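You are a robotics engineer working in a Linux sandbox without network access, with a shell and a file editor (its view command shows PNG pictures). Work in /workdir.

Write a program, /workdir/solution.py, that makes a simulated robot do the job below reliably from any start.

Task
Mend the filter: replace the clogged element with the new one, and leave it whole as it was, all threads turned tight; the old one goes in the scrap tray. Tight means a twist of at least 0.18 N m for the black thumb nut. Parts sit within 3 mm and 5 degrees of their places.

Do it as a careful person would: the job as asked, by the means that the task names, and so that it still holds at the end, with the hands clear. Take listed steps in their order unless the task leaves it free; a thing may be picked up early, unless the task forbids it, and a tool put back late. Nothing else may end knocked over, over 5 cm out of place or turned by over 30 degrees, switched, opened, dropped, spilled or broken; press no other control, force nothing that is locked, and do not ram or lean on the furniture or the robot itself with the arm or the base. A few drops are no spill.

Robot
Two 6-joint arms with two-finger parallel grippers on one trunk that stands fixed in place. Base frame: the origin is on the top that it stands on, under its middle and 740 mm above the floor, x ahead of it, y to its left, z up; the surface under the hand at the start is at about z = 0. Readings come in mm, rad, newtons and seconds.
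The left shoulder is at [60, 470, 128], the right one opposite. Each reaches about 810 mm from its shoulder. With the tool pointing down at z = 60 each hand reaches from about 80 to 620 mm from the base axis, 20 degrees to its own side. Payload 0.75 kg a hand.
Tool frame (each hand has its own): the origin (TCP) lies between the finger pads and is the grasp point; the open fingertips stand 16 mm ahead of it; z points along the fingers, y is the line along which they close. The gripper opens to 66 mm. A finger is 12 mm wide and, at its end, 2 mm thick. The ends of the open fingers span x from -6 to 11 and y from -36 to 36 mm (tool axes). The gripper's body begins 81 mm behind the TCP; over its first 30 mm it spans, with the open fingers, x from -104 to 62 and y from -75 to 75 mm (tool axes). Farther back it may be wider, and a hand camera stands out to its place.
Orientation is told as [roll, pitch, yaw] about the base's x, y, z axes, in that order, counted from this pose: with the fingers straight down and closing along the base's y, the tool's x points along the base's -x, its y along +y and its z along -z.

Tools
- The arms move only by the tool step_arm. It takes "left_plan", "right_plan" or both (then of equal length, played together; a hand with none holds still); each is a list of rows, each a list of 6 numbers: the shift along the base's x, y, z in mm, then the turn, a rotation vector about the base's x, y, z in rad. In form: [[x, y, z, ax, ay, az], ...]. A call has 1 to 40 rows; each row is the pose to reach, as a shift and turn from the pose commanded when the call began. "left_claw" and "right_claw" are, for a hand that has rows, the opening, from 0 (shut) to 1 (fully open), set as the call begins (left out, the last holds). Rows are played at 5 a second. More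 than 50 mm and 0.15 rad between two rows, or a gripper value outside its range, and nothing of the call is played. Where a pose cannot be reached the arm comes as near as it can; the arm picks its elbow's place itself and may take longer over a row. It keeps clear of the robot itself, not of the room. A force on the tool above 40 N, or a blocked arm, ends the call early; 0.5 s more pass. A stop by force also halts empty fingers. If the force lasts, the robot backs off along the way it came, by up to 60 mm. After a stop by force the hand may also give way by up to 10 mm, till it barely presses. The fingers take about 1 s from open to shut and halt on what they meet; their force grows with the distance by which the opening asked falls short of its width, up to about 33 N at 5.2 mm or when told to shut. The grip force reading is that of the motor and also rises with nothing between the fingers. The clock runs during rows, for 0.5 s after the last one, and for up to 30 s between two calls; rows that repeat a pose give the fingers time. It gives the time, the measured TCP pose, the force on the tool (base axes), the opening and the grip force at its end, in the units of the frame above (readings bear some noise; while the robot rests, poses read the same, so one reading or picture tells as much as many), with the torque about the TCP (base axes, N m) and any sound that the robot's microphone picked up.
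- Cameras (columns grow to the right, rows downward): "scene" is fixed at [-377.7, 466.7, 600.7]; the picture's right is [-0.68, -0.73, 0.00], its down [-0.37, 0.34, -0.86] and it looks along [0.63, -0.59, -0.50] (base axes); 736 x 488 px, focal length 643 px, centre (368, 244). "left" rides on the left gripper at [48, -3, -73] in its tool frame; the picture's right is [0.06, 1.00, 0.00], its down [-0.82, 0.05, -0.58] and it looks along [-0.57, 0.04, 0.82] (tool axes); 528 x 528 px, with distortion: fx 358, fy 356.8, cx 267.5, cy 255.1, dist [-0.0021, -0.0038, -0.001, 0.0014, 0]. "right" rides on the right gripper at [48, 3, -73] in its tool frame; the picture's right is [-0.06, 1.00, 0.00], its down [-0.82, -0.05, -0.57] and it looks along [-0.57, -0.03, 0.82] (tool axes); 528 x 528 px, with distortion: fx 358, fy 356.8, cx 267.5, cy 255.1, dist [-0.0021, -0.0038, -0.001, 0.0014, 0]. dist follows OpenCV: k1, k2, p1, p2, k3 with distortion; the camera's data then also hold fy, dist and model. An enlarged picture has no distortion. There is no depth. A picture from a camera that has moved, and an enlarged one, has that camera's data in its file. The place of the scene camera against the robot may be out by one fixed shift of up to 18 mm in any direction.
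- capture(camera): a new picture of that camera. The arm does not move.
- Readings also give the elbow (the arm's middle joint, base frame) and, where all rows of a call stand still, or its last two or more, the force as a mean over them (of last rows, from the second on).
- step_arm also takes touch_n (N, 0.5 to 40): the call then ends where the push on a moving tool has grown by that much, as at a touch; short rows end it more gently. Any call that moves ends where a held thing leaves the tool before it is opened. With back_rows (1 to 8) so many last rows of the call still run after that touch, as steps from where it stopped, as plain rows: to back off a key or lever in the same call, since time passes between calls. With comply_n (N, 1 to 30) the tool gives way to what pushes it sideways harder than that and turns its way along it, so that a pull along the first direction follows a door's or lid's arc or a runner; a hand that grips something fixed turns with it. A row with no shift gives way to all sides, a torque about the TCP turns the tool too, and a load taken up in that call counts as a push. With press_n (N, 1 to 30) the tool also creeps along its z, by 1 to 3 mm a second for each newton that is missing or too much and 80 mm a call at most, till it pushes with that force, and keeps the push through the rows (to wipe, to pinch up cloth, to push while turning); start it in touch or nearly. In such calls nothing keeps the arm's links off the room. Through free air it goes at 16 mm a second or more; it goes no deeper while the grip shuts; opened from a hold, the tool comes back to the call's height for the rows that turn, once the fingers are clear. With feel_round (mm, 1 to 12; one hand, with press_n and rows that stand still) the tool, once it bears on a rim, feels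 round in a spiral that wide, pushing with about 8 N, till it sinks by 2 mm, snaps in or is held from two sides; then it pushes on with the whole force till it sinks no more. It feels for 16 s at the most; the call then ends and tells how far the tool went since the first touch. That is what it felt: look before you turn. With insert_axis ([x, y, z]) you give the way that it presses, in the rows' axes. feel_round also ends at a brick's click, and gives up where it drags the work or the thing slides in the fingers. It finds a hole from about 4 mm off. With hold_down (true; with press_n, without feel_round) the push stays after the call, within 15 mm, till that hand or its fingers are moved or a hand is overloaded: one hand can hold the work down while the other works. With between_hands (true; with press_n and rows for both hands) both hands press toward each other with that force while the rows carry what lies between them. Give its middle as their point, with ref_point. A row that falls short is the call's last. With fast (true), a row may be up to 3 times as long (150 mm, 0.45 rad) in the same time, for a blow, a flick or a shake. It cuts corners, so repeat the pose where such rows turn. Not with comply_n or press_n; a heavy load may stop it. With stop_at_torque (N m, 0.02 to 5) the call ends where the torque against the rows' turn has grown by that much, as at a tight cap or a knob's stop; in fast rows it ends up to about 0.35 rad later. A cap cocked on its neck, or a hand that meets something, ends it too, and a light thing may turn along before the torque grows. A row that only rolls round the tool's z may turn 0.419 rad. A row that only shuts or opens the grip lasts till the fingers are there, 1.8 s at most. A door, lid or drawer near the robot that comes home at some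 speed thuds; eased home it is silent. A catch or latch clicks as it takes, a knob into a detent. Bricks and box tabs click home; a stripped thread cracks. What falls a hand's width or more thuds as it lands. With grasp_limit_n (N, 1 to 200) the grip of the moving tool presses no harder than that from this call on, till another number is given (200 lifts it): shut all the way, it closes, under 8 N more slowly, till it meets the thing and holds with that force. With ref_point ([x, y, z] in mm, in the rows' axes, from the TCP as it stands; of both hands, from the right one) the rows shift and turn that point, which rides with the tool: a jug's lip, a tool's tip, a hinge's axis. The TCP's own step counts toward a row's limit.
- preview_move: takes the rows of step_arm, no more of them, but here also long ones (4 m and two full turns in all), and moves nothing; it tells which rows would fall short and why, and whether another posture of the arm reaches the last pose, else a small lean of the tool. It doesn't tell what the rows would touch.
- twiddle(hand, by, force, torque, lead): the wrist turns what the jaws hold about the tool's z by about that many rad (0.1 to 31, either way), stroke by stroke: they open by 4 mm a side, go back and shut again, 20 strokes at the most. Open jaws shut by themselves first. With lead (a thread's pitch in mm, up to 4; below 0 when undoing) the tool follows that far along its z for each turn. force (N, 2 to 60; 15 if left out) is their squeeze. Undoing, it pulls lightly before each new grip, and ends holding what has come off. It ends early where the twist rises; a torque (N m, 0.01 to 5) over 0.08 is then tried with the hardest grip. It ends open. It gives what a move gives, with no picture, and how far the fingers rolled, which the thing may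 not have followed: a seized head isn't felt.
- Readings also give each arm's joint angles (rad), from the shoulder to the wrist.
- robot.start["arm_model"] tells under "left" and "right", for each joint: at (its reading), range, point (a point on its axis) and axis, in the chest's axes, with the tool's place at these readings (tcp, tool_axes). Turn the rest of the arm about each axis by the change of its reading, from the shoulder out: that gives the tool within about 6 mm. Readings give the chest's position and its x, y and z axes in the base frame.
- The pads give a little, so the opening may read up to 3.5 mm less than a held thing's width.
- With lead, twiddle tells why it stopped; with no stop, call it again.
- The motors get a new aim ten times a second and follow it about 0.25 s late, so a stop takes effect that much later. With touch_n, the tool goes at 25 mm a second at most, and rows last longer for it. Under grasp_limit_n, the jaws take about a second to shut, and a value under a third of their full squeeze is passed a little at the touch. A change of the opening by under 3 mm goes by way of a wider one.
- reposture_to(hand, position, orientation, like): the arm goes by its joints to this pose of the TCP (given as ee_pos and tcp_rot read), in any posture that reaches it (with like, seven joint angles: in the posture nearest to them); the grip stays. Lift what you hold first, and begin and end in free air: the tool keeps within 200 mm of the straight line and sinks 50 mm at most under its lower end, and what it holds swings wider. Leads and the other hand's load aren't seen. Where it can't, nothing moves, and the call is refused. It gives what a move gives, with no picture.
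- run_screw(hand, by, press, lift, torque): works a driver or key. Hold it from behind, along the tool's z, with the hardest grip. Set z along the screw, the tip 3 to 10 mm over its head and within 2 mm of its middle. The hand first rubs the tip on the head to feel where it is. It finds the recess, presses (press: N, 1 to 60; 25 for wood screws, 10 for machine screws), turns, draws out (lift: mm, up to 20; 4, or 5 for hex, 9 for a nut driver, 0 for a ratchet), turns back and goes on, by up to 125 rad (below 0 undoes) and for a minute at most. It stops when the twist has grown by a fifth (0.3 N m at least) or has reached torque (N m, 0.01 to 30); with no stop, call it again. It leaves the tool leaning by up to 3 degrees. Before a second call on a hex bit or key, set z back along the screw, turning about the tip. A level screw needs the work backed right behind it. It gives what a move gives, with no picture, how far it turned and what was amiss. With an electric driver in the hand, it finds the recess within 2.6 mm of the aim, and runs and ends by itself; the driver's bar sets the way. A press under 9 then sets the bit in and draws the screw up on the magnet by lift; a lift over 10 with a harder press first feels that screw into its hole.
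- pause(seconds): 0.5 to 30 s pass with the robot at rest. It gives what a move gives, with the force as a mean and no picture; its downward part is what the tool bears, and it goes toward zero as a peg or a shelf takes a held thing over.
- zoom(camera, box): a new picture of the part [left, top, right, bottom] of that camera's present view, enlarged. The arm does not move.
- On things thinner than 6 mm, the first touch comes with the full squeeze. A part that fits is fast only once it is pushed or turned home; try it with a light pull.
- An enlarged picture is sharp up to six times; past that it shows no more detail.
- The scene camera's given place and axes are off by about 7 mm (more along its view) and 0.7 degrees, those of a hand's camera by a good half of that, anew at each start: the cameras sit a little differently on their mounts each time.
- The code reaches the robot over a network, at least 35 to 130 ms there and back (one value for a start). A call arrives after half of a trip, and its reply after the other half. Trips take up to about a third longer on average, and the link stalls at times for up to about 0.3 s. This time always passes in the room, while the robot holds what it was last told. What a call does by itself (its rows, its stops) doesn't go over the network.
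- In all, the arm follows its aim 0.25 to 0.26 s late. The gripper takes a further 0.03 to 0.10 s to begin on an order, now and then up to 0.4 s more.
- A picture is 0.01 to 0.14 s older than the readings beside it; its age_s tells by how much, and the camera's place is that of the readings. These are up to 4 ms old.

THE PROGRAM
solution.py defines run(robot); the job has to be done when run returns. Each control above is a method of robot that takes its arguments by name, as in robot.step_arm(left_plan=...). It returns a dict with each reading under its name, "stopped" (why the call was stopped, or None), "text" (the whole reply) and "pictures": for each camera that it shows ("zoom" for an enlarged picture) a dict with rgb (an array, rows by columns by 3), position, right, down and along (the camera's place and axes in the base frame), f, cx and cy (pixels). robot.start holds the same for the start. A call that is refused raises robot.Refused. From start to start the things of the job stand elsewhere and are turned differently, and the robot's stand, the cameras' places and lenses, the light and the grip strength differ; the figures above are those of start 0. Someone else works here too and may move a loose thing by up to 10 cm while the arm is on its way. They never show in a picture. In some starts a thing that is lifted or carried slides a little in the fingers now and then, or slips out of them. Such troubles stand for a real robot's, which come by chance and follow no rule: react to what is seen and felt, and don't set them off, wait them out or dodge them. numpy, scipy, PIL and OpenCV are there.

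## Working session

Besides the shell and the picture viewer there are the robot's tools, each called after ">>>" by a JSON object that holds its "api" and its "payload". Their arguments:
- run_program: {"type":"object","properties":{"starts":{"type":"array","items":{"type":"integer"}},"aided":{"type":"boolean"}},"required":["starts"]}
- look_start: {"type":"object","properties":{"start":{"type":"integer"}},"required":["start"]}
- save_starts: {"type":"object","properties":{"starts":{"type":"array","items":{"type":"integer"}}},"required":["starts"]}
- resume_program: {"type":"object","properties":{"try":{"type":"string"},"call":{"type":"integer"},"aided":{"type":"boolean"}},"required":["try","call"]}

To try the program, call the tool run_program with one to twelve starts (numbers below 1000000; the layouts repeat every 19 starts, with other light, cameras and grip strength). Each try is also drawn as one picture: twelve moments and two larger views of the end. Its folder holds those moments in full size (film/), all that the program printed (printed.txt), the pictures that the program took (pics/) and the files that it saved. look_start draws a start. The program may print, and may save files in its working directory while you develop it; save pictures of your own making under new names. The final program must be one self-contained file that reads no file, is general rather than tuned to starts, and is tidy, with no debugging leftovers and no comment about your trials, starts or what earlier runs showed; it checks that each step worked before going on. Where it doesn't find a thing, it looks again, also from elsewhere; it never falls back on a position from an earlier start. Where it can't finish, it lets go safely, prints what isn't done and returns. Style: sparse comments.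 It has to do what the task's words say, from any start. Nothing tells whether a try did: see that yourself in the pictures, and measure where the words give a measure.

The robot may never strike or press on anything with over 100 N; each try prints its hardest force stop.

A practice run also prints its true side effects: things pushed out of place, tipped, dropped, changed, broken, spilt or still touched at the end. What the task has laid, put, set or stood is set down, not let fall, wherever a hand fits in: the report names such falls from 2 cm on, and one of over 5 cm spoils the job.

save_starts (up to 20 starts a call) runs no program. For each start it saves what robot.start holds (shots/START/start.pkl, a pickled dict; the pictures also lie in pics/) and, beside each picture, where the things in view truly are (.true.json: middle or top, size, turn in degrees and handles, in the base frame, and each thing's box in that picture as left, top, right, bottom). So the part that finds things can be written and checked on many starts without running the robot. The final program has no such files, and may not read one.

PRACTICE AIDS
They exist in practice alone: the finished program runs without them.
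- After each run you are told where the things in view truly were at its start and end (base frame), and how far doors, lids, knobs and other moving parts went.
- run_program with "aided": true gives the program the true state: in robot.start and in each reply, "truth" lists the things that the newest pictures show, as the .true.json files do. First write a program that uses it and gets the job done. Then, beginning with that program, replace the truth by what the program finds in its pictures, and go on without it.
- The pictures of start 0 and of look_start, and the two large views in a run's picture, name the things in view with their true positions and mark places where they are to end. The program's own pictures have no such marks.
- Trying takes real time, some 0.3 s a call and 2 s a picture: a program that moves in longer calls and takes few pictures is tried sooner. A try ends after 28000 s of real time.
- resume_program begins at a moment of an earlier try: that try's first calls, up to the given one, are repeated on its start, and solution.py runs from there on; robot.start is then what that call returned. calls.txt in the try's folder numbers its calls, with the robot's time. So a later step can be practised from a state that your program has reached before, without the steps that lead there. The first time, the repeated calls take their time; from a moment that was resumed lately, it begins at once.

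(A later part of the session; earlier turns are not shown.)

>>> {"api": "run_program", "payload": {"starts": [216,8524,9625,10726,11827,12928,14029,15130,16231,17332,18433,19534]}}

```text
start 216: the program ran to its end; ended at 593 s after 308 calls; force stops 0; side effects: none; picture: runs/047_start216/film.png
truly, at the start (base frame, mm): element middle [129.0, -159.0, 28.0], turned 80.0 degrees; clear filter bowl middle [155.0, -60.0, 80.0], turned -90.0 degrees; black thumb nut middle [155.0, -60.0, 126.0], turned -90.0 degrees; clogged element middle [155.0, -60.0, 79.0], turned -90.0 degrees; scrap tray top [116.0, 133.0, 4.0], turned -90.0 degrees; filter leaflet middle [469.0, -97.0, 133.0], turned -106.0 degrees; scrap tray middle [116.0, 133.0, 18.0], turned -90.0 degrees
truly, at the end (base frame, mm): element middle [155.0, -61.0, 79.0], turned -10.0 degrees; clear filter bowl middle [155.0, -61.0, 80.0], turned -90.0 degrees; black thumb nut middle [155.0, -60.0, 125.0], turned 109.0 degrees; clogged element middle [119.0, 132.0, 32.0], turned -120.0 degrees; scrap tray top [116.0, 131.0, 4.0], turned -90.0 degrees; small yellow-capped cup middle [361.0, 510.0, 79.0], turned 169.0 degrees; filter leaflet middle [469.0, -97.0, 133.0], turned -106.0 degrees; scrap tray middle [116.0, 131.0, 18.0], turned -90.0 degrees
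The filter is mended.

start 8524: the program ran to its end; ended at 619 s after 333 calls; force stops 0; side effects: none; picture: runs/047_start8524/film.png
truly, at the start (base frame, mm): element middle [258.0, -220.0, 28.0], turned -116.0 degrees; clear filter bowl middle [205.0, -10.0, 80.0], turned -90.0 degrees; black thumb nut middle [205.0, -10.0, 126.0], turned -90.0 degrees; clogged element middle [205.0, -10.0, 79.0], turned -90.0 degrees; scrap tray top [239.0, 205.0, 4.0], turned -109.0 degrees; scrap tray middle [239.0, 205.0, 18.0], turned -109.0 degrees; filter leaflet middle [532.0, 33.0, 133.0], turned -99.0 degrees
truly, at the end (base frame, mm): element middle [204.0, -11.0, 79.0], turned -147.0 degrees; clear filter bowl middle [205.0, -11.0, 80.0], turned -90.0 degrees; black thumb nut middle [205.0, -10.0, 125.0], turned 47.0 degrees; clogged element middle [241.0, 203.0, 32.0], turned -53.0 degrees; scrap tray top [238.0, 206.0, 4.0], turned -109.0 degrees; scrap tray middle [238.0, 206.0, 18.0], turned -109.0 degrees; small yellow-capped cup middle [411.0, 560.0, 79.0], turned 169.0 degrees; medium yellow-capped cup middle [383.0, 625.0, 84.0], turned 95.0 degrees; large blue-capped cup middle [407.0, 690.0, 88.0], turned -50.0 degrees
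[206] ! trouble the bowl is no longer in its place
Looking again: the bowl is no longer in its place.
[211] ! searching bowl 
The filter is mended.

start 9625: the program ran to its end; ended at 615 s after 321 calls; force stops 0; side effects: none; picture: runs/047_start9625/film.png
truly, at the start (base frame, mm): element middle [190.0, -194.0, 28.0], turned -127.0 degrees; clear filter bowl middle [255.0, -110.0, 80.0], turned -90.0 degrees; black thumb nut middle [255.0, -110.0, 126.0], turned -90.0 degrees; clogged element middle [255.0, -110.0, 79.0], turned -90.0 degrees; scrap tray top [290.0, 87.0, 4.0], turned -69.0 degrees; medium yellow-capped cup middle [433.0, 525.0, 84.0], turned 95.0 degrees; small yellow-capped cup middle [461.0, 460.0, 79.0], turned 169.0 degrees; large blue-capped cup middle [457.0, 590.0, 88.0], turned -50.0 degrees; large yellow-capped cup middle [429.0, 660.0, 88.0], turned -53.0 degrees; medium yellow-capped cup middle [459.0, 725.0, 84.0], turned 58.0 degrees; filter leaflet middle [585.0, -146.0, 133.0], turned -106.0 degrees
truly, at the end (base frame, mm): element middle [255.0, -110.0, 79.0], turned 23.0 degrees; clear filter bowl middle [255.0, -110.0, 80.0], turned -89.0 degrees; black thumb nut middle [255.0, -110.0, 125.0], turned -13.0 degrees; clogged element middle [297.0, 88.0, 32.0], turned -54.0 degrees; scrap tray top [292.0, 86.0, 4.0], turned -69.0 degrees; small yellow-capped cup middle [461.0, 460.0, 79.0], turned 169.0 degrees; medium yellow-capped cup middle [433.0, 525.0, 84.0], turned 95.0 degrees; large blue-capped cup middle [457.0, 590.0, 88.0], turned -50.0 degrees; scrap tray middle [292.0, 86.0, 18.0], turned -69.0 degrees; large yellow-capped cup middle [429.0, 660.0, 88.0], turned -53.0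 degrees; filter leaflet middle [585.0, -146.0, 133.0], turned -106.0 degrees
The filter is mended.

start 10726: the program ran to its end; ended at 616 s after 336 calls; force stops 0; side effects: none; picture: runs/047_start10726/film.png
truly, at the start (base frame, mm): clear filter bowl middle [205.0, -10.0, 80.0], turned -90.0 degrees; black thumb nut middle [205.0, -10.0, 126.0], turned -90.0 degrees; clogged element middle [205.0, -10.0, 79.0], turned -90.0 degrees; scrap tray top [92.0, 180.0, 4.0], turned -79.0 degrees; filter leaflet middle [472.0, -160.0, 133.0], turned -82.0 degrees; scrap tray middle [92.0, 180.0, 18.0], turned -79.0 degrees
truly, at the end (base frame, mm): element middle [206.0, -9.0, 79.0], turned -179.0 degrees; clear filter bowl middle [206.0, -10.0, 80.0], turned -90.0 degrees; black thumb nut middle [205.0, -10.0, 125.0], turned -6.0 degrees; clogged element middle [98.0, 179.0, 32.0], turned -106.0 degrees; scrap tray top [92.0, 179.0, 4.0], turned -79.0 degrees; small yellow-capped cup middle [411.0, 560.0, 79.0], turned 169.0 degrees; filter leaflet middle [472.0, -160.0, 133.0], turned -82.0 degrees; scrap tray middle [92.0, 179.0, 18.0], turned -79.0 degrees; medium yellow-capped cup middle [383.0, 625.0, 84.0], turned 95.0 degrees; large blue-capped cup middle [407.0, 690.0, 88.0], turned -50.0 degrees
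[205] ! trouble the bowl is no longer in its place
Looking again: the bowl is no longer in its place.
[210] ! searching bowl 
[230] ! slid bowl [-1.2 -0.5 7.1] [-1.9 -0.4]
The filter is mended.

start 11827: the program ran to its end; ended at 577 s after 301 calls; force stops 0; side effects: none; picture: runs/047_start11827/film.png
truly, at the start (base frame, mm): element middle [252.0, -15.0, 28.0], turned 169.0 degrees; clear filter bowl middle [205.0, -110.0, 80.0], turned -90.0 degrees; black thumb nut middle [205.0, -110.0, 126.0], turned -90.0 degrees; clogged element middle [205.0, -110.0, 79.0], turned -90.0 degrees; scrap tray top [190.0, 107.0, 4.0], turned -83.0 degrees; filter leaflet middle [447.0, -78.0, 133.0], turned -82.0 degrees; scrap tray middle [190.0, 107.0, 18.0], turned -83.0 degrees
truly, at the end (base frame, mm): element middle [206.0, -110.0, 79.0], turned 78.0 degrees; clear filter bowl middle [205.0, -110.0, 80.0], turned -90.0 degrees; black thumb nut middle [205.0, -110.0, 125.0], turned 81.0 degrees; clogged element middle [196.0, 107.0, 32.0], turned -75.0 degrees; scrap tray top [191.0, 104.0, 4.0], turned -83.0 degrees; scrap tray middle [191.0, 104.0, 18.0], turned -83.0 degrees; filter leaflet middle [447.0, -78.0, 133.0], turned -82.0 degrees
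[205] ! slid bowl [-0.8 -0.1 24.0] [-2.1 -0.0]
The filter is mended.

start 12928: the program ran to its end; ended at 565 s after 306 calls; force stops 0; side effects: none; picture: runs/047_start12928/film.png
truly, at the start (base frame, mm): element middle [230.0, -185.0, 28.0], turned -32.0 degrees; clear filter bowl middle [205.0, -10.0, 80.0], turned -90.0 degrees; black thumb nut middle [205.0, -10.0, 126.0], turned -90.0 degrees; clogged element middle [205.0, -10.0, 79.0], turned -90.0 degrees; scrap tray top [274.0, 211.0, 4.0], turned -77.0 degrees; scrap tray middle [274.0, 211.0, 18.0], turned -77.0 degrees; filter leaflet middle [493.0, 46.0, 133.0], turned -90.0 degrees
truly, at the end (base frame, mm): element middle [206.0, -11.0, 79.0], turned -31.0 degrees; clear filter bowl middle [205.0, -11.0, 80.0], turned -90.0 degrees; black thumb nut middle [205.0, -10.0, 125.0], turned 79.0 degrees; clogged element middle [279.0, 209.0, 32.0], turned -90.0 degrees; scrap tray top [275.0, 210.0, 4.0], turned -77.0 degrees; scrap tray middle [275.0, 210.0, 18.0], turned -77.0 degrees; small yellow-capped cup middle [411.0, 560.0, 79.0], turned 169.0 degrees; medium yellow-capped cup middle [383.0, 625.0, 84.0], turned 95.0 degrees; filter leaflet middle [493.0, 46.0, 133.0], turned -90.0 degrees; large blue-capped cup middle [407.0, 690.0, 88.0], turned -50.0 degrees
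The filter is mended.

start 14029: the program ran to its end; ended at 330 s after 179 calls; force stops 0; side effects: none; picture: runs/047_start14029/film.png
truly, at the start (base frame, mm): element middle [129.0, -159.0, 28.0], turned 80.0 degrees; clear filter bowl middle [155.0, -60.0, 80.0], turned -90.0 degrees; black thumb nut middle [155.0, -60.0, 126.0], turned -90.0 degrees; clogged element middle [155.0, -60.0, 79.0], turned -90.0 degrees; scrap tray top [116.0, 133.0, 4.0], turned -90.0 degrees; filter leaflet middle [469.0, -97.0, 133.0], turned -106.0 degrees; scrap tray middle [116.0, 133.0, 18.0], turned -90.0 degrees
truly, at the end (base frame, mm): element middle [129.0, -159.0, 28.0], turned 80.0 degrees; clear filter bowl middle [200.0, -245.0, 36.0], turned -90.0 degrees; black thumb nut middle [258.0, -154.0, 10.0], turned -115.0 degrees; clogged element middle [177.0, 23.0, 28.0], turned 14.0 degrees; scrap tray top [116.0, 133.0, 4.0], turned -90.0 degrees; scrap tray middle [116.0, 133.0, 18.0], turned -90.0 degrees; filter leaflet middle [469.0, -97.0, 133.0], turned -106.0 degrees
[142] ! trouble the left arm was stopped on its way
Looking again: the left arm was stopped on its way.
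[146] ! trouble the left arm was stopped on its way
Looking again: the left arm was stopped on its way.
[150] ! trouble the left arm was stopped on its way
Looking again: the left arm was stopped on its way.
[154] ! trouble the left arm was stopped on its way
Looking again: the left arm was stopped on its way.
[158] ! trouble the left arm was stopped on its way
Looking again: the left arm was stopped on its way.
[162] ! trouble the left arm was stopped on its way
Looking again: the left arm was stopped on its way.
[166] ! trouble the left arm was stopped on its way
Looking again: the left arm was stopped on its way.
[179] TROUBLE put the clogged element in the scrap tray
Not done: put the clogged element in the scrap tray; fit the new element; fit the bowl; turn the thumb nut tight.

start 15130: the program ran to its end; ended at 599 s after 320 calls; force stops 0; side effects: none; picture: runs/047_start15130/film.png
truly, at the start (base frame, mm): element middle [70.0, -129.0, 28.0], turned -120.0 degrees; clear filter bowl middle [105.0, -10.0, 80.0], turned -90.0 degrees; black thumb nut middle [105.0, -10.0, 126.0], turned -90.0 degrees; clogged element middle [105.0, -10.0, 79.0], turned -90.0 degrees; scrap tray top [137.0, 131.0, 4.0], turned -107.0 degrees; filter leaflet middle [458.0, -15.0, 133.0], turned -98.0 degrees; scrap tray middle [137.0, 131.0, 18.0], turned -107.0 degrees
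truly, at the end (base frame, mm): element middle [105.0, -11.0, 79.0], turned 15.0 degrees; clear filter bowl middle [105.0, -11.0, 80.0], turned -90.0 degrees; black thumb nut middle [105.0, -10.0, 125.0], turned 85.0 degrees; clogged element middle [137.0, 132.0, 32.0], turned -104.0 degrees; scrap tray top [137.0, 131.0, 4.0], turned -107.0 degrees; small yellow-capped cup middle [311.0, 560.0, 79.0], turned 169.0 degrees; scrap tray middle [137.0, 131.0, 18.0], turned -107.0 degrees; filter leaflet middle [458.0, -15.0, 133.0], turned -98.0 degrees
The filter is mended.

start 16231: the program ran to its end; ended at 315 s after 168 calls; force stops 0; side effects: vf clogged was dropped, not set down; picture: runs/047_start16231/film.png
truly, at the start (base frame, mm): element middle [150.0, -251.0, 28.0], turned -115.0 degrees; clear filter bowl middle [155.0, -110.0, 80.0], turned -90.0 degrees; black thumb nut middle [155.0, -110.0, 126.0], turned -90.0 degrees; clogged element middle [155.0, -110.0, 79.0], turned -90.0 degrees; scrap tray top [295.0, 54.0, 4.0], turned -119.0 degrees; small yellow-capped cup middle [361.0, 460.0, 79.0], turned 169.0 degrees; medium yellow-capped cup middle [333.0, 525.0, 84.0], turned 95.0 degrees; large blue-capped cup middle [357.0, 590.0, 88.0], turned -50.0 degrees; large yellow-capped cup middle [329.0, 660.0, 88.0], turned -53.0 degrees; filter leaflet middle [469.0, -272.0, 133.0], turned -89.0 degrees
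truly, at the end (base frame, mm): element middle [150.0, -251.0, 28.0], turned -115.0 degrees; clear filter bowl middle [284.0, -265.0, 36.0], turned -90.0 degrees; black thumb nut middle [294.0, -157.0, 10.0], turned -94.0 degrees; clogged element middle [324.0, 23.0, 24.0], turned 149.0 degrees; scrap tray top [295.0, 54.0, 4.0], turned -119.0 degrees; scrap tray middle [295.0, 54.0, 18.0], turned -119.0 degrees; filter leaflet middle [469.0, -272.0, 133.0], turned -89.0 degrees
[150] ! trouble the left arm was stopped on its way
Looking again: the left arm was stopped on its way.
[152] ! trouble there is no room to set the clogged element down
Looking again: there is no room to set the clogged element down.
[154] ! trouble there is no room to set the clogged element down
Looking again: there is no room to set the clogged element down.
[156] ! trouble there is no room to set the clogged element down
Looking again: there is no room to set the clogged element down.
[158] ! trouble there is no room to set the clogged element down
Looking again: there is no room to set the clogged element down.
[160] ! trouble there is no room to set the clogged element down
Looking again: there is no room to set the clogged element down.
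[162] ! trouble there is no room to set the clogged element down
Looking again: there is no room to set the clogged element down.
[168] TROUBLE put the clogged element in the scrap tray
Not done: put the clogged element in the scrap tray; fit the new element; fit the bowl; turn the thumb nut tight.

start 17332: the program ran to its end; ended at 582 s after 288 calls; force stops 0; side effects: none; picture: runs/047_start17332/film.png
truly, at the start (base frame, mm): element middle [78.0, -103.0, 28.0], turned 148.0 degrees; clear filter bowl middle [155.0, -10.0, 80.0], turned -90.0 degrees; black thumb nut middle [155.0, -10.0, 126.0], turned -90.0 degrees; clogged element middle [155.0, -10.0, 79.0], turned -90.0 degrees; scrap tray top [223.0, 170.0, 4.0], turned -81.0 degrees; filter leaflet middle [374.0, -148.0, 133.0], turned -91.0 degrees; scrap tray middle [223.0, 170.0, 18.0], turned -81.0 degrees
truly, at the end (base frame, mm): element middle [156.0, -9.0, 79.0], turned -77.0 degrees; clear filter bowl middle [155.0, -10.0, 80.0], turned -90.0 degrees; black thumb nut middle [155.0, -10.0, 125.0], turned 89.0 degrees; clogged element middle [228.0, 172.0, 32.0], turned -75.0 degrees; scrap tray top [222.0, 170.0, 4.0], turned -81.0 degrees; filter leaflet middle [374.0, -148.0, 133.0], turned -91.0 degrees; scrap tray middle [222.0, 170.0, 18.0], turned -81.0 degrees
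The filter is mended.

start 18433: the program ran to its end; ended at 554 s after 299 calls; force stops 0; side effects: none; picture: runs/047_start18433/film.png
truly, at the start (base frame, mm): element middle [267.0, -247.0, 28.0], turned 132.0 degrees; clear filter bowl middle [255.0, -110.0, 80.0], turned -90.0 degrees; black thumb nut middle [255.0, -110.0, 126.0], turned -90.0 degrees; clogged element middle [255.0, -110.0, 79.0], turned -90.0 degrees; scrap tray top [173.0, 78.0, 4.0], turned -73.0 degrees; medium yellow-capped cup middle [433.0, 525.0, 84.0], turned 95.0 degrees; small yellow-capped cup middle [461.0, 460.0, 79.0], turned 169.0 degrees; large blue-capped cup middle [457.0, 590.0, 88.0], turned -50.0 degrees; large yellow-capped cup middle [429.0, 660.0, 88.0], turned -53.0 degrees; filter leaflet middle [542.0, -168.0, 133.0], turned -83.0 degrees; medium yellow-capped cup middle [459.0, 725.0, 84.0], turned 58.0 degrees
truly, at the end (base frame, mm): element middle [255.0, -111.0, 79.0], turned 131.0 degrees; clear filter bowl middle [256.0, -110.0, 80.0], turned -90.0 degrees; black thumb nut middle [255.0, -110.0, 125.0], turned -163.0 degrees; clogged element middle [175.0, 72.0, 32.0], turned -84.0 degrees; scrap tray top [174.0, 75.0, 4.0], turned -73.0 degrees; filter leaflet middle [542.0, -168.0, 133.0], turned -83.0 degrees; scrap tray middle [174.0, 75.0, 18.0], turned -73.0 degrees
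[111] ! slid bowl [-0.1 -0.3 10.9] [-0.0 -0.3]
[213] ! trouble the thumb nut is no longer in its place
Looking again: the thumb nut is no longer in its place.
The filter is mended.

start 19534: the program ran to its end; ended at 565 s after 306 calls; force stops 0; side effects: none; picture: runs/047_start19534/film.png
truly, at the start (base frame, mm): element middle [302.0, 32.0, 28.0], turned 51.0 degrees; clear filter bowl middle [255.0, -60.0, 80.0], turned -90.0 degrees; black thumb nut middle [255.0, -60.0, 126.0], turned -90.0 degrees; clogged element middle [255.0, -60.0, 79.0], turned -90.0 degrees; scrap tray top [254.0, 190.0, 4.0], turned -75.0 degrees; scrap tray middle [254.0, 190.0, 18.0], turned -75.0 degrees; filter leaflet middle [565.0, -43.0, 133.0], turned -71.0 degrees
truly, at the end (base frame, mm): element middle [255.0, -61.0, 79.0], turned -9.0 degrees; clear filter bowl middle [255.0, -61.0, 80.0], turned -90.0 degrees; black thumb nut middle [255.0, -60.0, 125.0], turned 95.0 degrees; clogged element middle [249.0, 179.0, 32.0], turned -91.0 degrees; scrap tray top [256.0, 187.0, 4.0], turned -75.0 degrees; scrap tray middle [256.0, 187.0, 18.0], turned -75.0 degrees
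The filter is mended.
```

```bash
cd /workdir && cat dev/lg.sh; dev/lg.sh 047_start14029 120 179 | cut -c1-330
```

```text
#!/bin/bash
# lg.sh run from to
awk -v a=${2:-0} -v b=${3:-9999} '{n=substr($1,2)+0; if(n>=a&&n<=b) print}' /workdir/runs/$1/log.txt | grep -v "settle\|grasp " | sed 's/stopped in row/stop/; s/(right hand): //; s/(left hand): //; s/the force on the tool changed by as much as was asked.*got//; s/the force on the tool changed by as.*/touch/; s/  */ /g' | cut -c1-170
[120] mark clogged element [0.0 0.8 0.8] 0.84
[120] filter 3 [-0.2 -0.7 0.3] [-0.3 0.1 -0.1] 0.00
[123] tray [125.0 145.0 28.0] 0.90 False 
[125] tray [120.0 147.5 28.0] 0.96 0.96 
[125] === stage find the scrap tray
[125] rotation [-73.8 5.7] 0.00
[127] filter 2 [-0.6 0.6 -0.2] [0.1 0.1 0.0] 0.02
[128] pinpoint clogged element [-0.3 0.4 107.5] 0.84 
[128] rotation [1.2 -0.0] 0.00
[132] pinpoint clogged element [-0.7 -2.6 109.2] 0.81 
[135] pinpoint clogged element [-1.7 -2.0 109.5] 0.89 
[139] rotation [-88.8 -0.2] 23.00
[141] >> step_arm {} -> None left hand out of reach, approached as far as the arm can: row 30 (row 30: joint 6 at its end (1 is at the shoulder); short by 3.0 mm and 0.08
[142] ! trouble the left arm was stopped on its way
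[144] spot [295.0 170.0 0.0] 60.00 0.00
[144] rotation [-58.8 -0.2] 0.00
[145] >> step_arm {} -> None left hand out of reach, approached as far as the arm can: row 5 (row 5: joint 6 at its end (1 is at the shoulder); short by 2.0 mm and 0.07 r
[146] ! trouble the left arm was stopped on its way
[148] spot [295.0 170.0 0.0] 60.00 0.00
[148] rotation [-58.8 -0.2] 0.00
[149] >> step_arm {} -> None left hand out of reach, approached as far as the arm can: row 5 (row 5: joint 6 at its end (1 is at the shoulder); short by 2.0 mm and 0.07 r
[150] ! trouble the left arm was stopped on its way
[152] spot [295.0 170.0 0.0] 60.00 0.00
[152] rotation [-58.8 -0.2] 0.00
[153] >> step_arm {} -> None left hand out of reach, approached as far as the arm can: row 5 (row 5: joint 6 at its end (1 is at the shoulder); short by 2.0 mm and 0.07 r
[154] ! trouble the left arm was stopped on its way
[156] spot [295.0 170.0 0.0] 60.00 0.00
[156] rotation [-58.8 -0.2] 0.00
[157] >> step_arm {} -> None left hand out of reach, approached as far as the arm can: row 5 (row 5: joint 6 at its end (1 is at the shoulder); short by 2.0 mm and 0.07 r
[158] ! trouble the left arm was stopped on its way
[160] spot [295.0 170.0 0.0] 60.00 0.00
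[160] rotation [-58.8 -0.2] 0.00
[161] >> step_arm {} -> None left hand out of reach, approached as far as the arm can: row 5 (row 5: joint 6 at its end (1 is at the shoulder); short by 1.0 mm and 0.07 r
[162] ! trouble the left arm was stopped on its way
[164] spot [295.0 170.0 0.0] 60.00 0.00
[164] rotation [-58.8 -0.2] 0.00
[165] >> step_arm {} -> None left hand out of reach, approached as far as the arm can: row 5 (row 5: joint 6 at its end (1 is at the shoulder); short by 2.0 mm and 0.07 r
[166] ! trouble the left arm was stopped on its way
[169] spot [295.0 170.0 0.0] 60.00 0.00
[169] rotation [-58.8 -0.2] 0.00
[170] >> step_arm {} -> None left hand out of reach, approached as far as the arm can: row 5 (row 5: joint 6 at its end (1 is at the shoulder); short by 1.0 mm and 0.07 r
[173] >> step_arm {'touch_n': 8} -> stop 21 touch
[178] >> step_arm {'left_claw': 1.0} -> None left hand out of reach, approached as far as the arm can: row 5 (row 5: joint 6 at its end (1 is at the shoulder); short by 2
[179] TROUBLE put the clogged element in the scrap tray
```

```bash
cd /workdir && dev/lg.sh 047_start16231 120 168 | cut -c1-330
```

```text
[121] mark clogged element [-0.5 0.0 -0.1] 0.86
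[121] filter 4 [0.7 0.6 -0.0] [-0.4 0.0 -0.3] 0.06
[124] tray [290.0 37.5 28.0] 0.55 False 
[127] tray [296.7 41.7 28.0] 0.99 0.99 
[127] === stage find the scrap tray
[127] rotation [-76.8 22.9] 0.00
[130] filter 3 [-0.1 -0.3 0.2] [-0.0 0.1 -0.0] 0.10
[131] pinpoint clogged element [-0.8 -0.2 107.2] 0.89 
[131] rotation [-76.8 22.9] 0.00
[134] pinpoint clogged element [2.6 3.9 103.4] 0.90 
[137] pinpoint clogged element [3.5 3.5 103.3] 0.87 
[146] rotation [43.2 22.7] 24.00
[149] >> step_arm {} -> None left hand out of reach, approached as far as the arm can: row 3 (row 3: joint 6 at its end (1 is at the shoulder); short by 4.0 mm and 0.07 r
[150] ! trouble the left arm was stopped on its way
[152] spot [500.0 -5.0 0.0] 56.00 25.00
[152] spot [460.0 -15.0 0.0] 46.00 24.00
[152] spot [280.0 -100.0 0.0] 26.00 4.00
[152] spot [325.0 -105.0 0.0] 30.00 1.00
[152] spot [555.0 -5.0 0.0] 55.00 23.00
[152] spot [595.0 -5.0 0.0] 61.00 19.00
[152] spot [210.0 -355.0 0.0] 62.00 0.00
[152] spot [210.0 -235.0 0.0] 32.00 8.00
[152] spot [425.0 -35.0 0.0] 26.00 28.00
[152] spot [245.0 -375.0 0.0] 60.00 0.00
[152] spot [245.0 -210.0 0.0] 24.00 8.00
[152] spot [445.0 105.0 0.0] 16.00 48.00
[152] spot [285.0 -380.0 0.0] 60.00 0.00
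[152] spot [495.0 35.0 0.0] 25.00 0.00
[152] spot [170.0 -360.0 0.0] 48.00 0.00
[152] spot [485.0 90.0 0.0] 17.00 27.00
[152] spot [255.0 -415.0 0.0] 61.00 0.00
[152] spot [210.0 -315.0 0.0] 35.00 0.00
[152] spot [210.0 -275.0 0.0] 26.00 0.00
[152] spot [525.0 120.0 0.0] 21.00 29.00
[152] spot [330.0 -210.0 0.0] 23.00 23.00
[152] spot [110.0 -330.0 0.0] 35.00 2.00
[152] spot [615.0 30.0 0.0] 41.00 0.00
[152] spot [625.0 175.0 0.0] 36.00 18.00
[152] spot [290.0 -435.0 0.0] 60.00 0.00
[152] spot [615.0 -40.0 0.0] 40.00 46.00
[152] spot [560.0 35.0 0.0] 23.00 5.00
[152] spot [520.0 -40.0 0.0] 20.00 47.00
[152] spot [210.0 -395.0 0.0] 39.00 0.00
[152] spot [315.0 -350.0 0.0] 34.00 5.00
[152] spot [245.0 -335.0 0.0] 24.00 0.00
[152] spot [630.0 70.0 0.0] 25.00 0.00
[152] spot [150.0 -325.0 0.0] 16.00 3.00
[152] spot [575.0 -40.0 0.0] 22.00 46.00
[152] spot [640.0 135.0 0.0] 17.00 0.00
[152] spot [130.0 -365.0 0.0] 16.00 6.00
[152] spot [335.0 -315.0 0.0] 16.00 29.00
[152] spot [635.0 -5.0 0.0] 21.00 22.00
[152] spot [320.0 -400.0 0.0] 30.00 0.00
[152] spot [235.0 -450.0 0.0] 36.00 0.00
[152] spot [170.0 -400.0 0.0] 20.00 9.00
[152] spot [330.0 -440.0 0.0] 20.00 3.00
[152] ! trouble there is no room to set the clogged element down
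[154] spot [500.0 -5.0 0.0] 56.00 25.00
[154] spot [460.0 -15.0 0.0] 46.00 24.00
[154] spot [280.0 -100.0 0.0] 26.00 4.00
[154] spot [325.0 -105.0 0.0] 30.00 1.00
[154] spot [555.0 -5.0 0.0] 55.00 23.00
[154] spot [595.0 -5.0 0.0] 61.00 19.00
[154] spot [210.0 -355.0 0.0] 62.00 0.00
[154] spot [210.0 -235.0 0.0] 32.00 8.00
[154] spot [425.0 -35.0 0.0] 26.00 28.00
[154] spot [245.0 -375.0 0.0] 60.00 0.00
[154] spot [245.0 -210.0 0.0] 24.00 8.00
[154] spot [445.0 105.0 0.0] 16.00 48.00
[154] spot [285.0 -380.0 0.0] 60.00 0.00
[154] spot [495.0 35.0 0.0] 25.00 0.00
[154] spot [170.0 -360.0 0.0] 48.00 0.00
[154] spot [485.0 90.0 0.0] 17.00 27.00
[154] spot [255.0 -415.0 0.0] 61.00 0.00
[154] spot [210.0 -315.0 0.0] 35.00 0.00
[154] spot [210.0 -275.0 0.0] 26.00 0.00
[154] spot [525.0 120.0 0.0] 21.00 29.00
[154] spot [330.0 -210.0 0.0] 23.00 23.00
[154] spot [110.0 -330.0 0.0] 35.00 2.00
[154] spot [615.0 30.0 0.0] 41.00 0.00
[154] spot [625.0 175.0 0.0] 36.00 18.00
[154] spot [290.0 -435.0 0.0] 60.00 0.00
[154] spot [615.0 -40.0 0.0] 40.00 46.00
[154] spot [560.0 35.0 0.0] 23.00 5.00
[154] spot [520.0 -40.0 0.0] 20.00 47.00
[154] spot [210.0 -395.0 0.0] 39.00 0.00
[154] spot [315.0 -350.0 0.0] 34.00 5.00
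[154] spot [245.0 -335.0 0.0] 24.00 0.00
[154] spot [630.0 70.0 0.0] 25.00 0.00
[154] spot [150.0 -325.0 0.0] 16.00 3.00
[154] spot [575.0 -40.0 0.0] 22.00 46.00
[154] spot [640.0 135.0 0.0] 17.00 0.00
[154] spot [130.0 -365.0 0.0] 16.00 6.00
[154] spot [335.0 -315.0 0.0] 16.00 29.00
[154] spot [635.0 -5.0 0.0] 21.00 22.00
[154] spot [320.0 -400.0 0.0] 30.00 0.00
[154] spot [235.0 -450.0 0.0] 36.00 0.00
[154] spot [170.0 -400.0 0.0] 20.00 9.00
[154] spot [330.0 -440.0 0.0] 20.00 3.00
[154] ! trouble there is no room to set the clogged element down
[156] spot [500.0 -5.0 0.0] 56.00 25.00
[156] spot [460.0 -15.0 0.0] 46.00 24.00
[156] spot [280.0 -100.0 0.0] 26.00 4.00
[156] spot [325.0 -105.0 0.0] 30.00 1.00
[156] spot [555.0 -5.0 0.0] 55.00 23.00
[156] spot [595.0 -5.0 0.0] 61.00 19.00
[156] spot [210.0 -355.0 0.0] 62.00 0.00
[156] spot [210.0 -235.0 0.0] 32.00 8.00
[156] spot [425.0 -35.0 0.0] 26.00 28.00
[156] spot [245.0 -375.0 0.0] 60.00 0.00
[156] spot [245.0 -210.0 0.0] 24.00 8.00
[156] spot [445.0 105.0 0.0] 16.00 48.00
[156] spot [285.0 -380.0 0.0] 60.00 0.00
[156] spot [495.0 35.0 0.0] 25.00 0.00
[156] spot [170.0 -360.0 0.0] 48.00 0.00
[156] spot [485.0 90.0 0.0] 17.00 27.00
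[156] spot [255.0 -415.0 0.0] 61.00 0.00
[156] spot [210.0 -315.0 0.0] 35.00 0.00
[156] spot [210.0 -275.0 0.0] 26.00 0.00
[156] spot [525.0 120.0 0.0] 21.00 29.00
[156] spot [330.0 -210.0 0.0] 23.00 23.00
[156] spot [110.0 -330.0 0.0] 35.00 2.00
[156] spot [615.0 30.0 0.0] 41.00 0.00
[156] spot [625.0 175.0 0.0] 36.00 18.00
[156] spot [290.0 -435.0 0.0] 60.00 0.00
[156] spot [615.0 -40.0 0.0] 40.00 46.00
[156] spot [560.0 35.0 0.0] 23.00 5.00
[156] spot [520.0 -40.0 0.0] 20.00 47.00
[156] spot [210.0 -395.0 0.0] 39.00 0.00
[156] spot [315.0 -350.0 0.0] 34.00 5.00
[156] spot [245.0 -335.0 0.0] 24.00 0.00
[156] spot [630.0 70.0 0.0] 25.00 0.00
[156] spot [150.0 -325.0 0.0] 16.00 3.00
[156] spot [575.0 -40.0 0.0] 22.00 46.00
[156] spot [640.0 135.0 0.0] 17.00 0.00
[156] spot [130.0 -365.0 0.0] 16.00 6.00
[156] spot [335.0 -315.0 0.0] 16.00 29.00
[156] spot [635.0 -5.0 0.0] 21.00 22.00
[156] spot [320.0 -400.0 0.0] 30.00 0.00
[156] spot [235.0 -450.0 0.0] 36.00 0.00
[156] spot [170.0 -400.0 0.0] 20.00 9.00
[156] spot [330.0 -440.0 0.0] 20.00 3.00
[156] ! trouble there is no room to set the clogged element down
[158] spot [500.0 -5.0 0.0] 56.00 25.00
[158] spot [460.0 -15.0 0.0] 46.00 24.00
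[158] spot [280.0 -100.0 0.0] 26.00 4.00
[158] spot [325.0 -105.0 0.0] 30.00 1.00
[158] spot [555.0 -5.0 0.0] 55.00 23.00
[158] spot [595.0 -5.0 0.0] 61.00 19.00
[158] spot [210.0 -355.0 0.0] 62.00 0.00
[158] spot [210.0 -235.0 0.0] 32.00 8.00
[158] spot [425.0 -35.0 0.0] 26.00 28.00
[158] spot [245.0 -375.0 0.0] 60.00 0.00
[158] spot [245.0 -210.0 0.0] 24.00 8.00
[158] spot [445.0 105.0 0.0] 16.00 48.00
[158] spot [285.0 -380.0 0.0] 60.00 0.00
[158] spot [495.0 35.0 0.0] 25.00 0.00
[158] spot [170.0 -360.0 0.0] 48.00 0.00
[158] spot [485.0 90.0 0.0] 17.00 27.00
[158] spot [255.0 -415.0 0.0] 61.00 0.00
[158] spot [210.0 -315.0 0.0] 35.00 0.00
[158] spot [210.0 -275.0 0.0] 26.00 0.00
[158] spot [525.0 120.0 0.0] 21.00 29.00
[158] spot [330.0 -210.0 0.0] 23.00 23.00
[158] spot [110.0 -330.0 0.0] 35.00 2.00
[158] spot [615.0 30.0 0.0] 41.00 0.00
[158] spot [625.0 175.0 0.0] 36.00 18.00
[158] spot [290.0 -435.0 0.0] 60.00 0.00
[158] spot [615.0 -40.0 0.0] 40.00 46.00
[158] spot [560.0 35.0 0.0] 23.00 5.00
[158] spot [520.0 -40.0 0.0] 20.00 47.00
[158] spot [210.0 -395.0 0.0] 39.00 0.00
[158] spot [315.0 -350.0 0.0] 34.00 5.00
[158] spot [245.0 -335.0 0.0] 24.00 0.00
[158] spot [630.0 70.0 0.0] 25.00 0.00
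[158] spot [150.0 -325.0 0.0] 16.00 3.00
[158] spot [575.0 -40.0 0.0] 22.00 46.00
[158] spot [640.0 135.0 0.0] 17.00 0.00
[158] spot [130.0 -365.0 0.0] 16.00 6.00
[158] spot [335.0 -315.0 0.0] 16.00 29.00
[158] spot [635.0 -5.0 0.0] 21.00 22.00
[158] spot [320.0 -400.0 0.0] 30.00 0.00
[158] spot [235.0 -450.0 0.0] 36.00 0.00
[158] spot [170.0 -400.0 0.0] 20.00 9.00
[158] spot [330.0 -440.0 0.0] 20.00 3.00
[158] ! trouble there is no room to set the clogged element down
[160] spot [500.0 -5.0 0.0] 56.00 25.00
[160] spot [460.0 -15.0 0.0] 46.00 24.00
[160] spot [280.0 -100.0 0.0] 26.00 4.00
[160] spot [325.0 -105.0 0.0] 30.00 1.00
[160] spot [555.0 -5.0 0.0] 55.00 23.00
[160] spot [595.0 -5.0 0.0] 61.00 19.00
[160] spot [210.0 -355.0 0.0] 62.00 0.00
[160] spot [210.0 -235.0 0.0] 32.00 8.00
[160] spot [425.0 -35.0 0.0] 26.00 28.00
[160] spot [245.0 -375.0 0.0] 60.00 0.00
[160] spot [245.0 -210.0 0.0] 24.00 8.00
[160] spot [445.0 105.0 0.0] 16.00 48.00
[160] spot [285.0 -380.0 0.0] 60.00 0.00
[160] spot [495.0 35.0 0.0] 25.00 0.00
[160] spot [170.0 -360.0 0.0] 48.00 0.00
[160] spot [485.0 90.0 0.0] 17.00 27.00
[160] spot [255.0 -415.0 0.0] 61.00 0.00
[160] spot [210.0 -315.0 0.0] 35.00 0.00
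[160] spot [210.0 -275.0 0.0] 26.00 0.00
[160] spot [525.0 120.0 0.0] 21.00 29.00
[160] spot [330.0 -210.0 0.0] 23.00 23.00
[160] spot [110.0 -330.0 0.0] 35.00 2.00
[160] spot [615.0 30.0 0.0] 41.00 0.00
[160] spot [625.0 175.0 0.0] 36.00 18.00
[160] spot [290.0 -435.0 0.0] 60.00 0.00
[160] spot [615.0 -40.0 0.0] 40.00 46.00
[160] spot [560.0 35.0 0.0] 23.00 5.00
[160] spot [520.0 -40.0 0.0] 20.00 47.00
[160] spot [210.0 -395.0 0.0] 39.00 0.00
[160] spot [315.0 -350.0 0.0] 34.00 5.00
[160] spot [245.0 -335.0 0.0] 24.00 0.00
[160] spot [630.0 70.0 0.0] 25.00 0.00
[160] spot [150.0 -325.0 0.0] 16.00 3.00
[160] spot [575.0 -40.0 0.0] 22.00 46.00
[160] spot [640.0 135.0 0.0] 17.00 0.00
[160] spot [130.0 -365.0 0.0] 16.00 6.00
[160] spot [335.0 -315.0 0.0] 16.00 29.00
[160] spot [635.0 -5.0 0.0] 21.00 22.00
[160] spot [320.0 -400.0 0.0] 30.00 0.00
[160] spot [235.0 -450.0 0.0] 36.00 0.00
[160] spot [170.0 -400.0 0.0] 20.00 9.00
[160] spot [330.0 -440.0 0.0] 20.00 3.00
[160] ! trouble there is no room to set the clogged element down
[162] spot [500.0 -5.0 0.0] 56.00 25.00
[162] spot [460.0 -15.0 0.0] 46.00 24.00
[162] spot [280.0 -100.0 0.0] 26.00 4.00
[162] spot [325.0 -105.0 0.0] 30.00 1.00
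[162] spot [555.0 -5.0 0.0] 55.00 23.00
[162] spot [595.0 -5.0 0.0] 61.00 19.00
[162] spot [210.0 -355.0 0.0] 62.00 0.00
[162] spot [210.0 -235.0 0.0] 32.00 8.00
[162] spot [425.0 -35.0 0.0] 26.00 28.00
[162] spot [245.0 -375.0 0.0] 60.00 0.00
[162] spot [245.0 -210.0 0.0] 24.00 8.00
[162] spot [445.0 105.0 0.0] 16.00 48.00
[162] spot [285.0 -380.0 0.0] 60.00 0.00
[162] spot [495.0 35.0 0.0] 25.00 0.00
[162] spot [170.0 -360.0 0.0] 48.00 0.00
[162] spot [485.0 90.0 0.0] 17.00 27.00
[162] spot [255.0 -415.0 0.0] 61.00 0.00
[162] spot [210.0 -315.0 0.0] 35.00 0.00
[162] spot [210.0 -275.0 0.0] 26.00 0.00
[162] spot [525.0 120.0 0.0] 21.00 29.00
[162] spot [330.0 -210.0 0.0] 23.00 23.00
[162] spot [110.0 -330.0 0.0] 35.00 2.00
[162] spot [615.0 30.0 0.0] 41.00 0.00
[162] spot [625.0 175.0 0.0] 36.00 18.00
[162] spot [290.0 -435.0 0.0] 60.00 0.00
[162] spot [615.0 -40.0 0.0] 40.00 46.00
[162] spot [560.0 35.0 0.0] 23.00 5.00
[162] spot [520.0 -40.0 0.0] 20.00 47.00
[162] spot [210.0 -395.0 0.0] 39.00 0.00
[162] spot [315.0 -350.0 0.0] 34.00 5.00
[162] spot [245.0 -335.0 0.0] 24.00 0.00
[162] spot [630.0 70.0 0.0] 25.00 0.00
[162] spot [150.0 -325.0 0.0] 16.00 3.00
[162] spot [575.0 -40.0 0.0] 22.00 46.00
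[162] spot [640.0 135.0 0.0] 17.00 0.00
[162] spot [130.0 -365.0 0.0] 16.00 6.00
[162] spot [335.0 -315.0 0.0] 16.00 29.00
[162] spot [635.0 -5.0 0.0] 21.00 22.00
[162] spot [320.0 -400.0 0.0] 30.00 0.00
[162] spot [235.0 -450.0 0.0] 36.00 0.00
[162] spot [170.0 -400.0 0.0] 20.00 9.00
[162] spot [330.0 -440.0 0.0] 20.00 3.00
[162] ! trouble there is no room to set the clogged element down
[165] spot [500.0 -5.0 0.0] 56.00 25.00
[165] spot [460.0 -15.0 0.0] 46.00 24.00
[165] spot [280.0 -100.0 0.0] 26.00 4.00
[165] spot [325.0 -105.0 0.0] 30.00 1.00
[165] spot [555.0 -5.0 0.0] 55.00 23.00
[165] spot [595.0 -5.0 0.0] 61.00 19.00
[165] spot [210.0 -355.0 0.0] 62.00 0.00
[165] spot [210.0 -235.0 0.0] 32.00 8.00
[165] spot [425.0 -35.0 0.0] 26.00 28.00
[165] spot [245.0 -375.0 0.0] 60.00 0.00
[165] spot [245.0 -210.0 0.0] 24.00 8.00
[165] spot [445.0 105.0 0.0] 16.00 48.00
[165] spot [285.0 -380.0 0.0] 60.00 0.00
[165] spot [495.0 35.0 0.0] 25.00 0.00
[165] spot [170.0 -360.0 0.0] 48.00 0.00
[165] spot [485.0 90.0 0.0] 17.00 27.00
[165] spot [255.0 -415.0 0.0] 61.00 0.00
[165] spot [210.0 -315.0 0.0] 35.00 0.00
[165] spot [210.0 -275.0 0.0] 26.00 0.00
[165] spot [525.0 120.0 0.0] 21.00 29.00
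[165] spot [330.0 -210.0 0.0] 23.00 23.00
[165] spot [110.0 -330.0 0.0] 35.00 2.00
[165] spot [615.0 30.0 0.0] 41.00 0.00
[165] spot [625.0 175.0 0.0] 36.00 18.00
[165] spot [290.0 -435.0 0.0] 60.00 0.00
[165] spot [615.0 -40.0 0.0] 40.00 46.00
[165] spot [560.0 35.0 0.0] 23.00 5.00
[165] spot [520.0 -40.0 0.0] 20.00 47.00
[165] spot [210.0 -395.0 0.0] 39.00 0.00
[165] spot [315.0 -350.0 0.0] 34.00 5.00
[165] spot [245.0 -335.0 0.0] 24.00 0.00
[165] spot [630.0 70.0 0.0] 25.00 0.00
[165] spot [150.0 -325.0 0.0] 16.00 3.00
[165] spot [575.0 -40.0 0.0] 22.00 46.00
[165] spot [640.0 135.0 0.0] 17.00 0.00
[165] spot [130.0 -365.0 0.0] 16.00 6.00
[165] spot [335.0 -315.0 0.0] 16.00 29.00
[165] spot [635.0 -5.0 0.0] 21.00 22.00
[165] spot [320.0 -400.0 0.0] 30.00 0.00
[165] spot [235.0 -450.0 0.0] 36.00 0.00
[165] spot [170.0 -400.0 0.0] 20.00 9.00
[165] spot [330.0 -440.0 0.0] 20.00 3.00
[166] >> step_arm {'touch_n': 8} -> stop 2 touch
[168] >> step_arm {'left_claw': 0.8333333333333334} -> None heard: thud
[168] TROUBLE put the clogged element in the scrap tray
```

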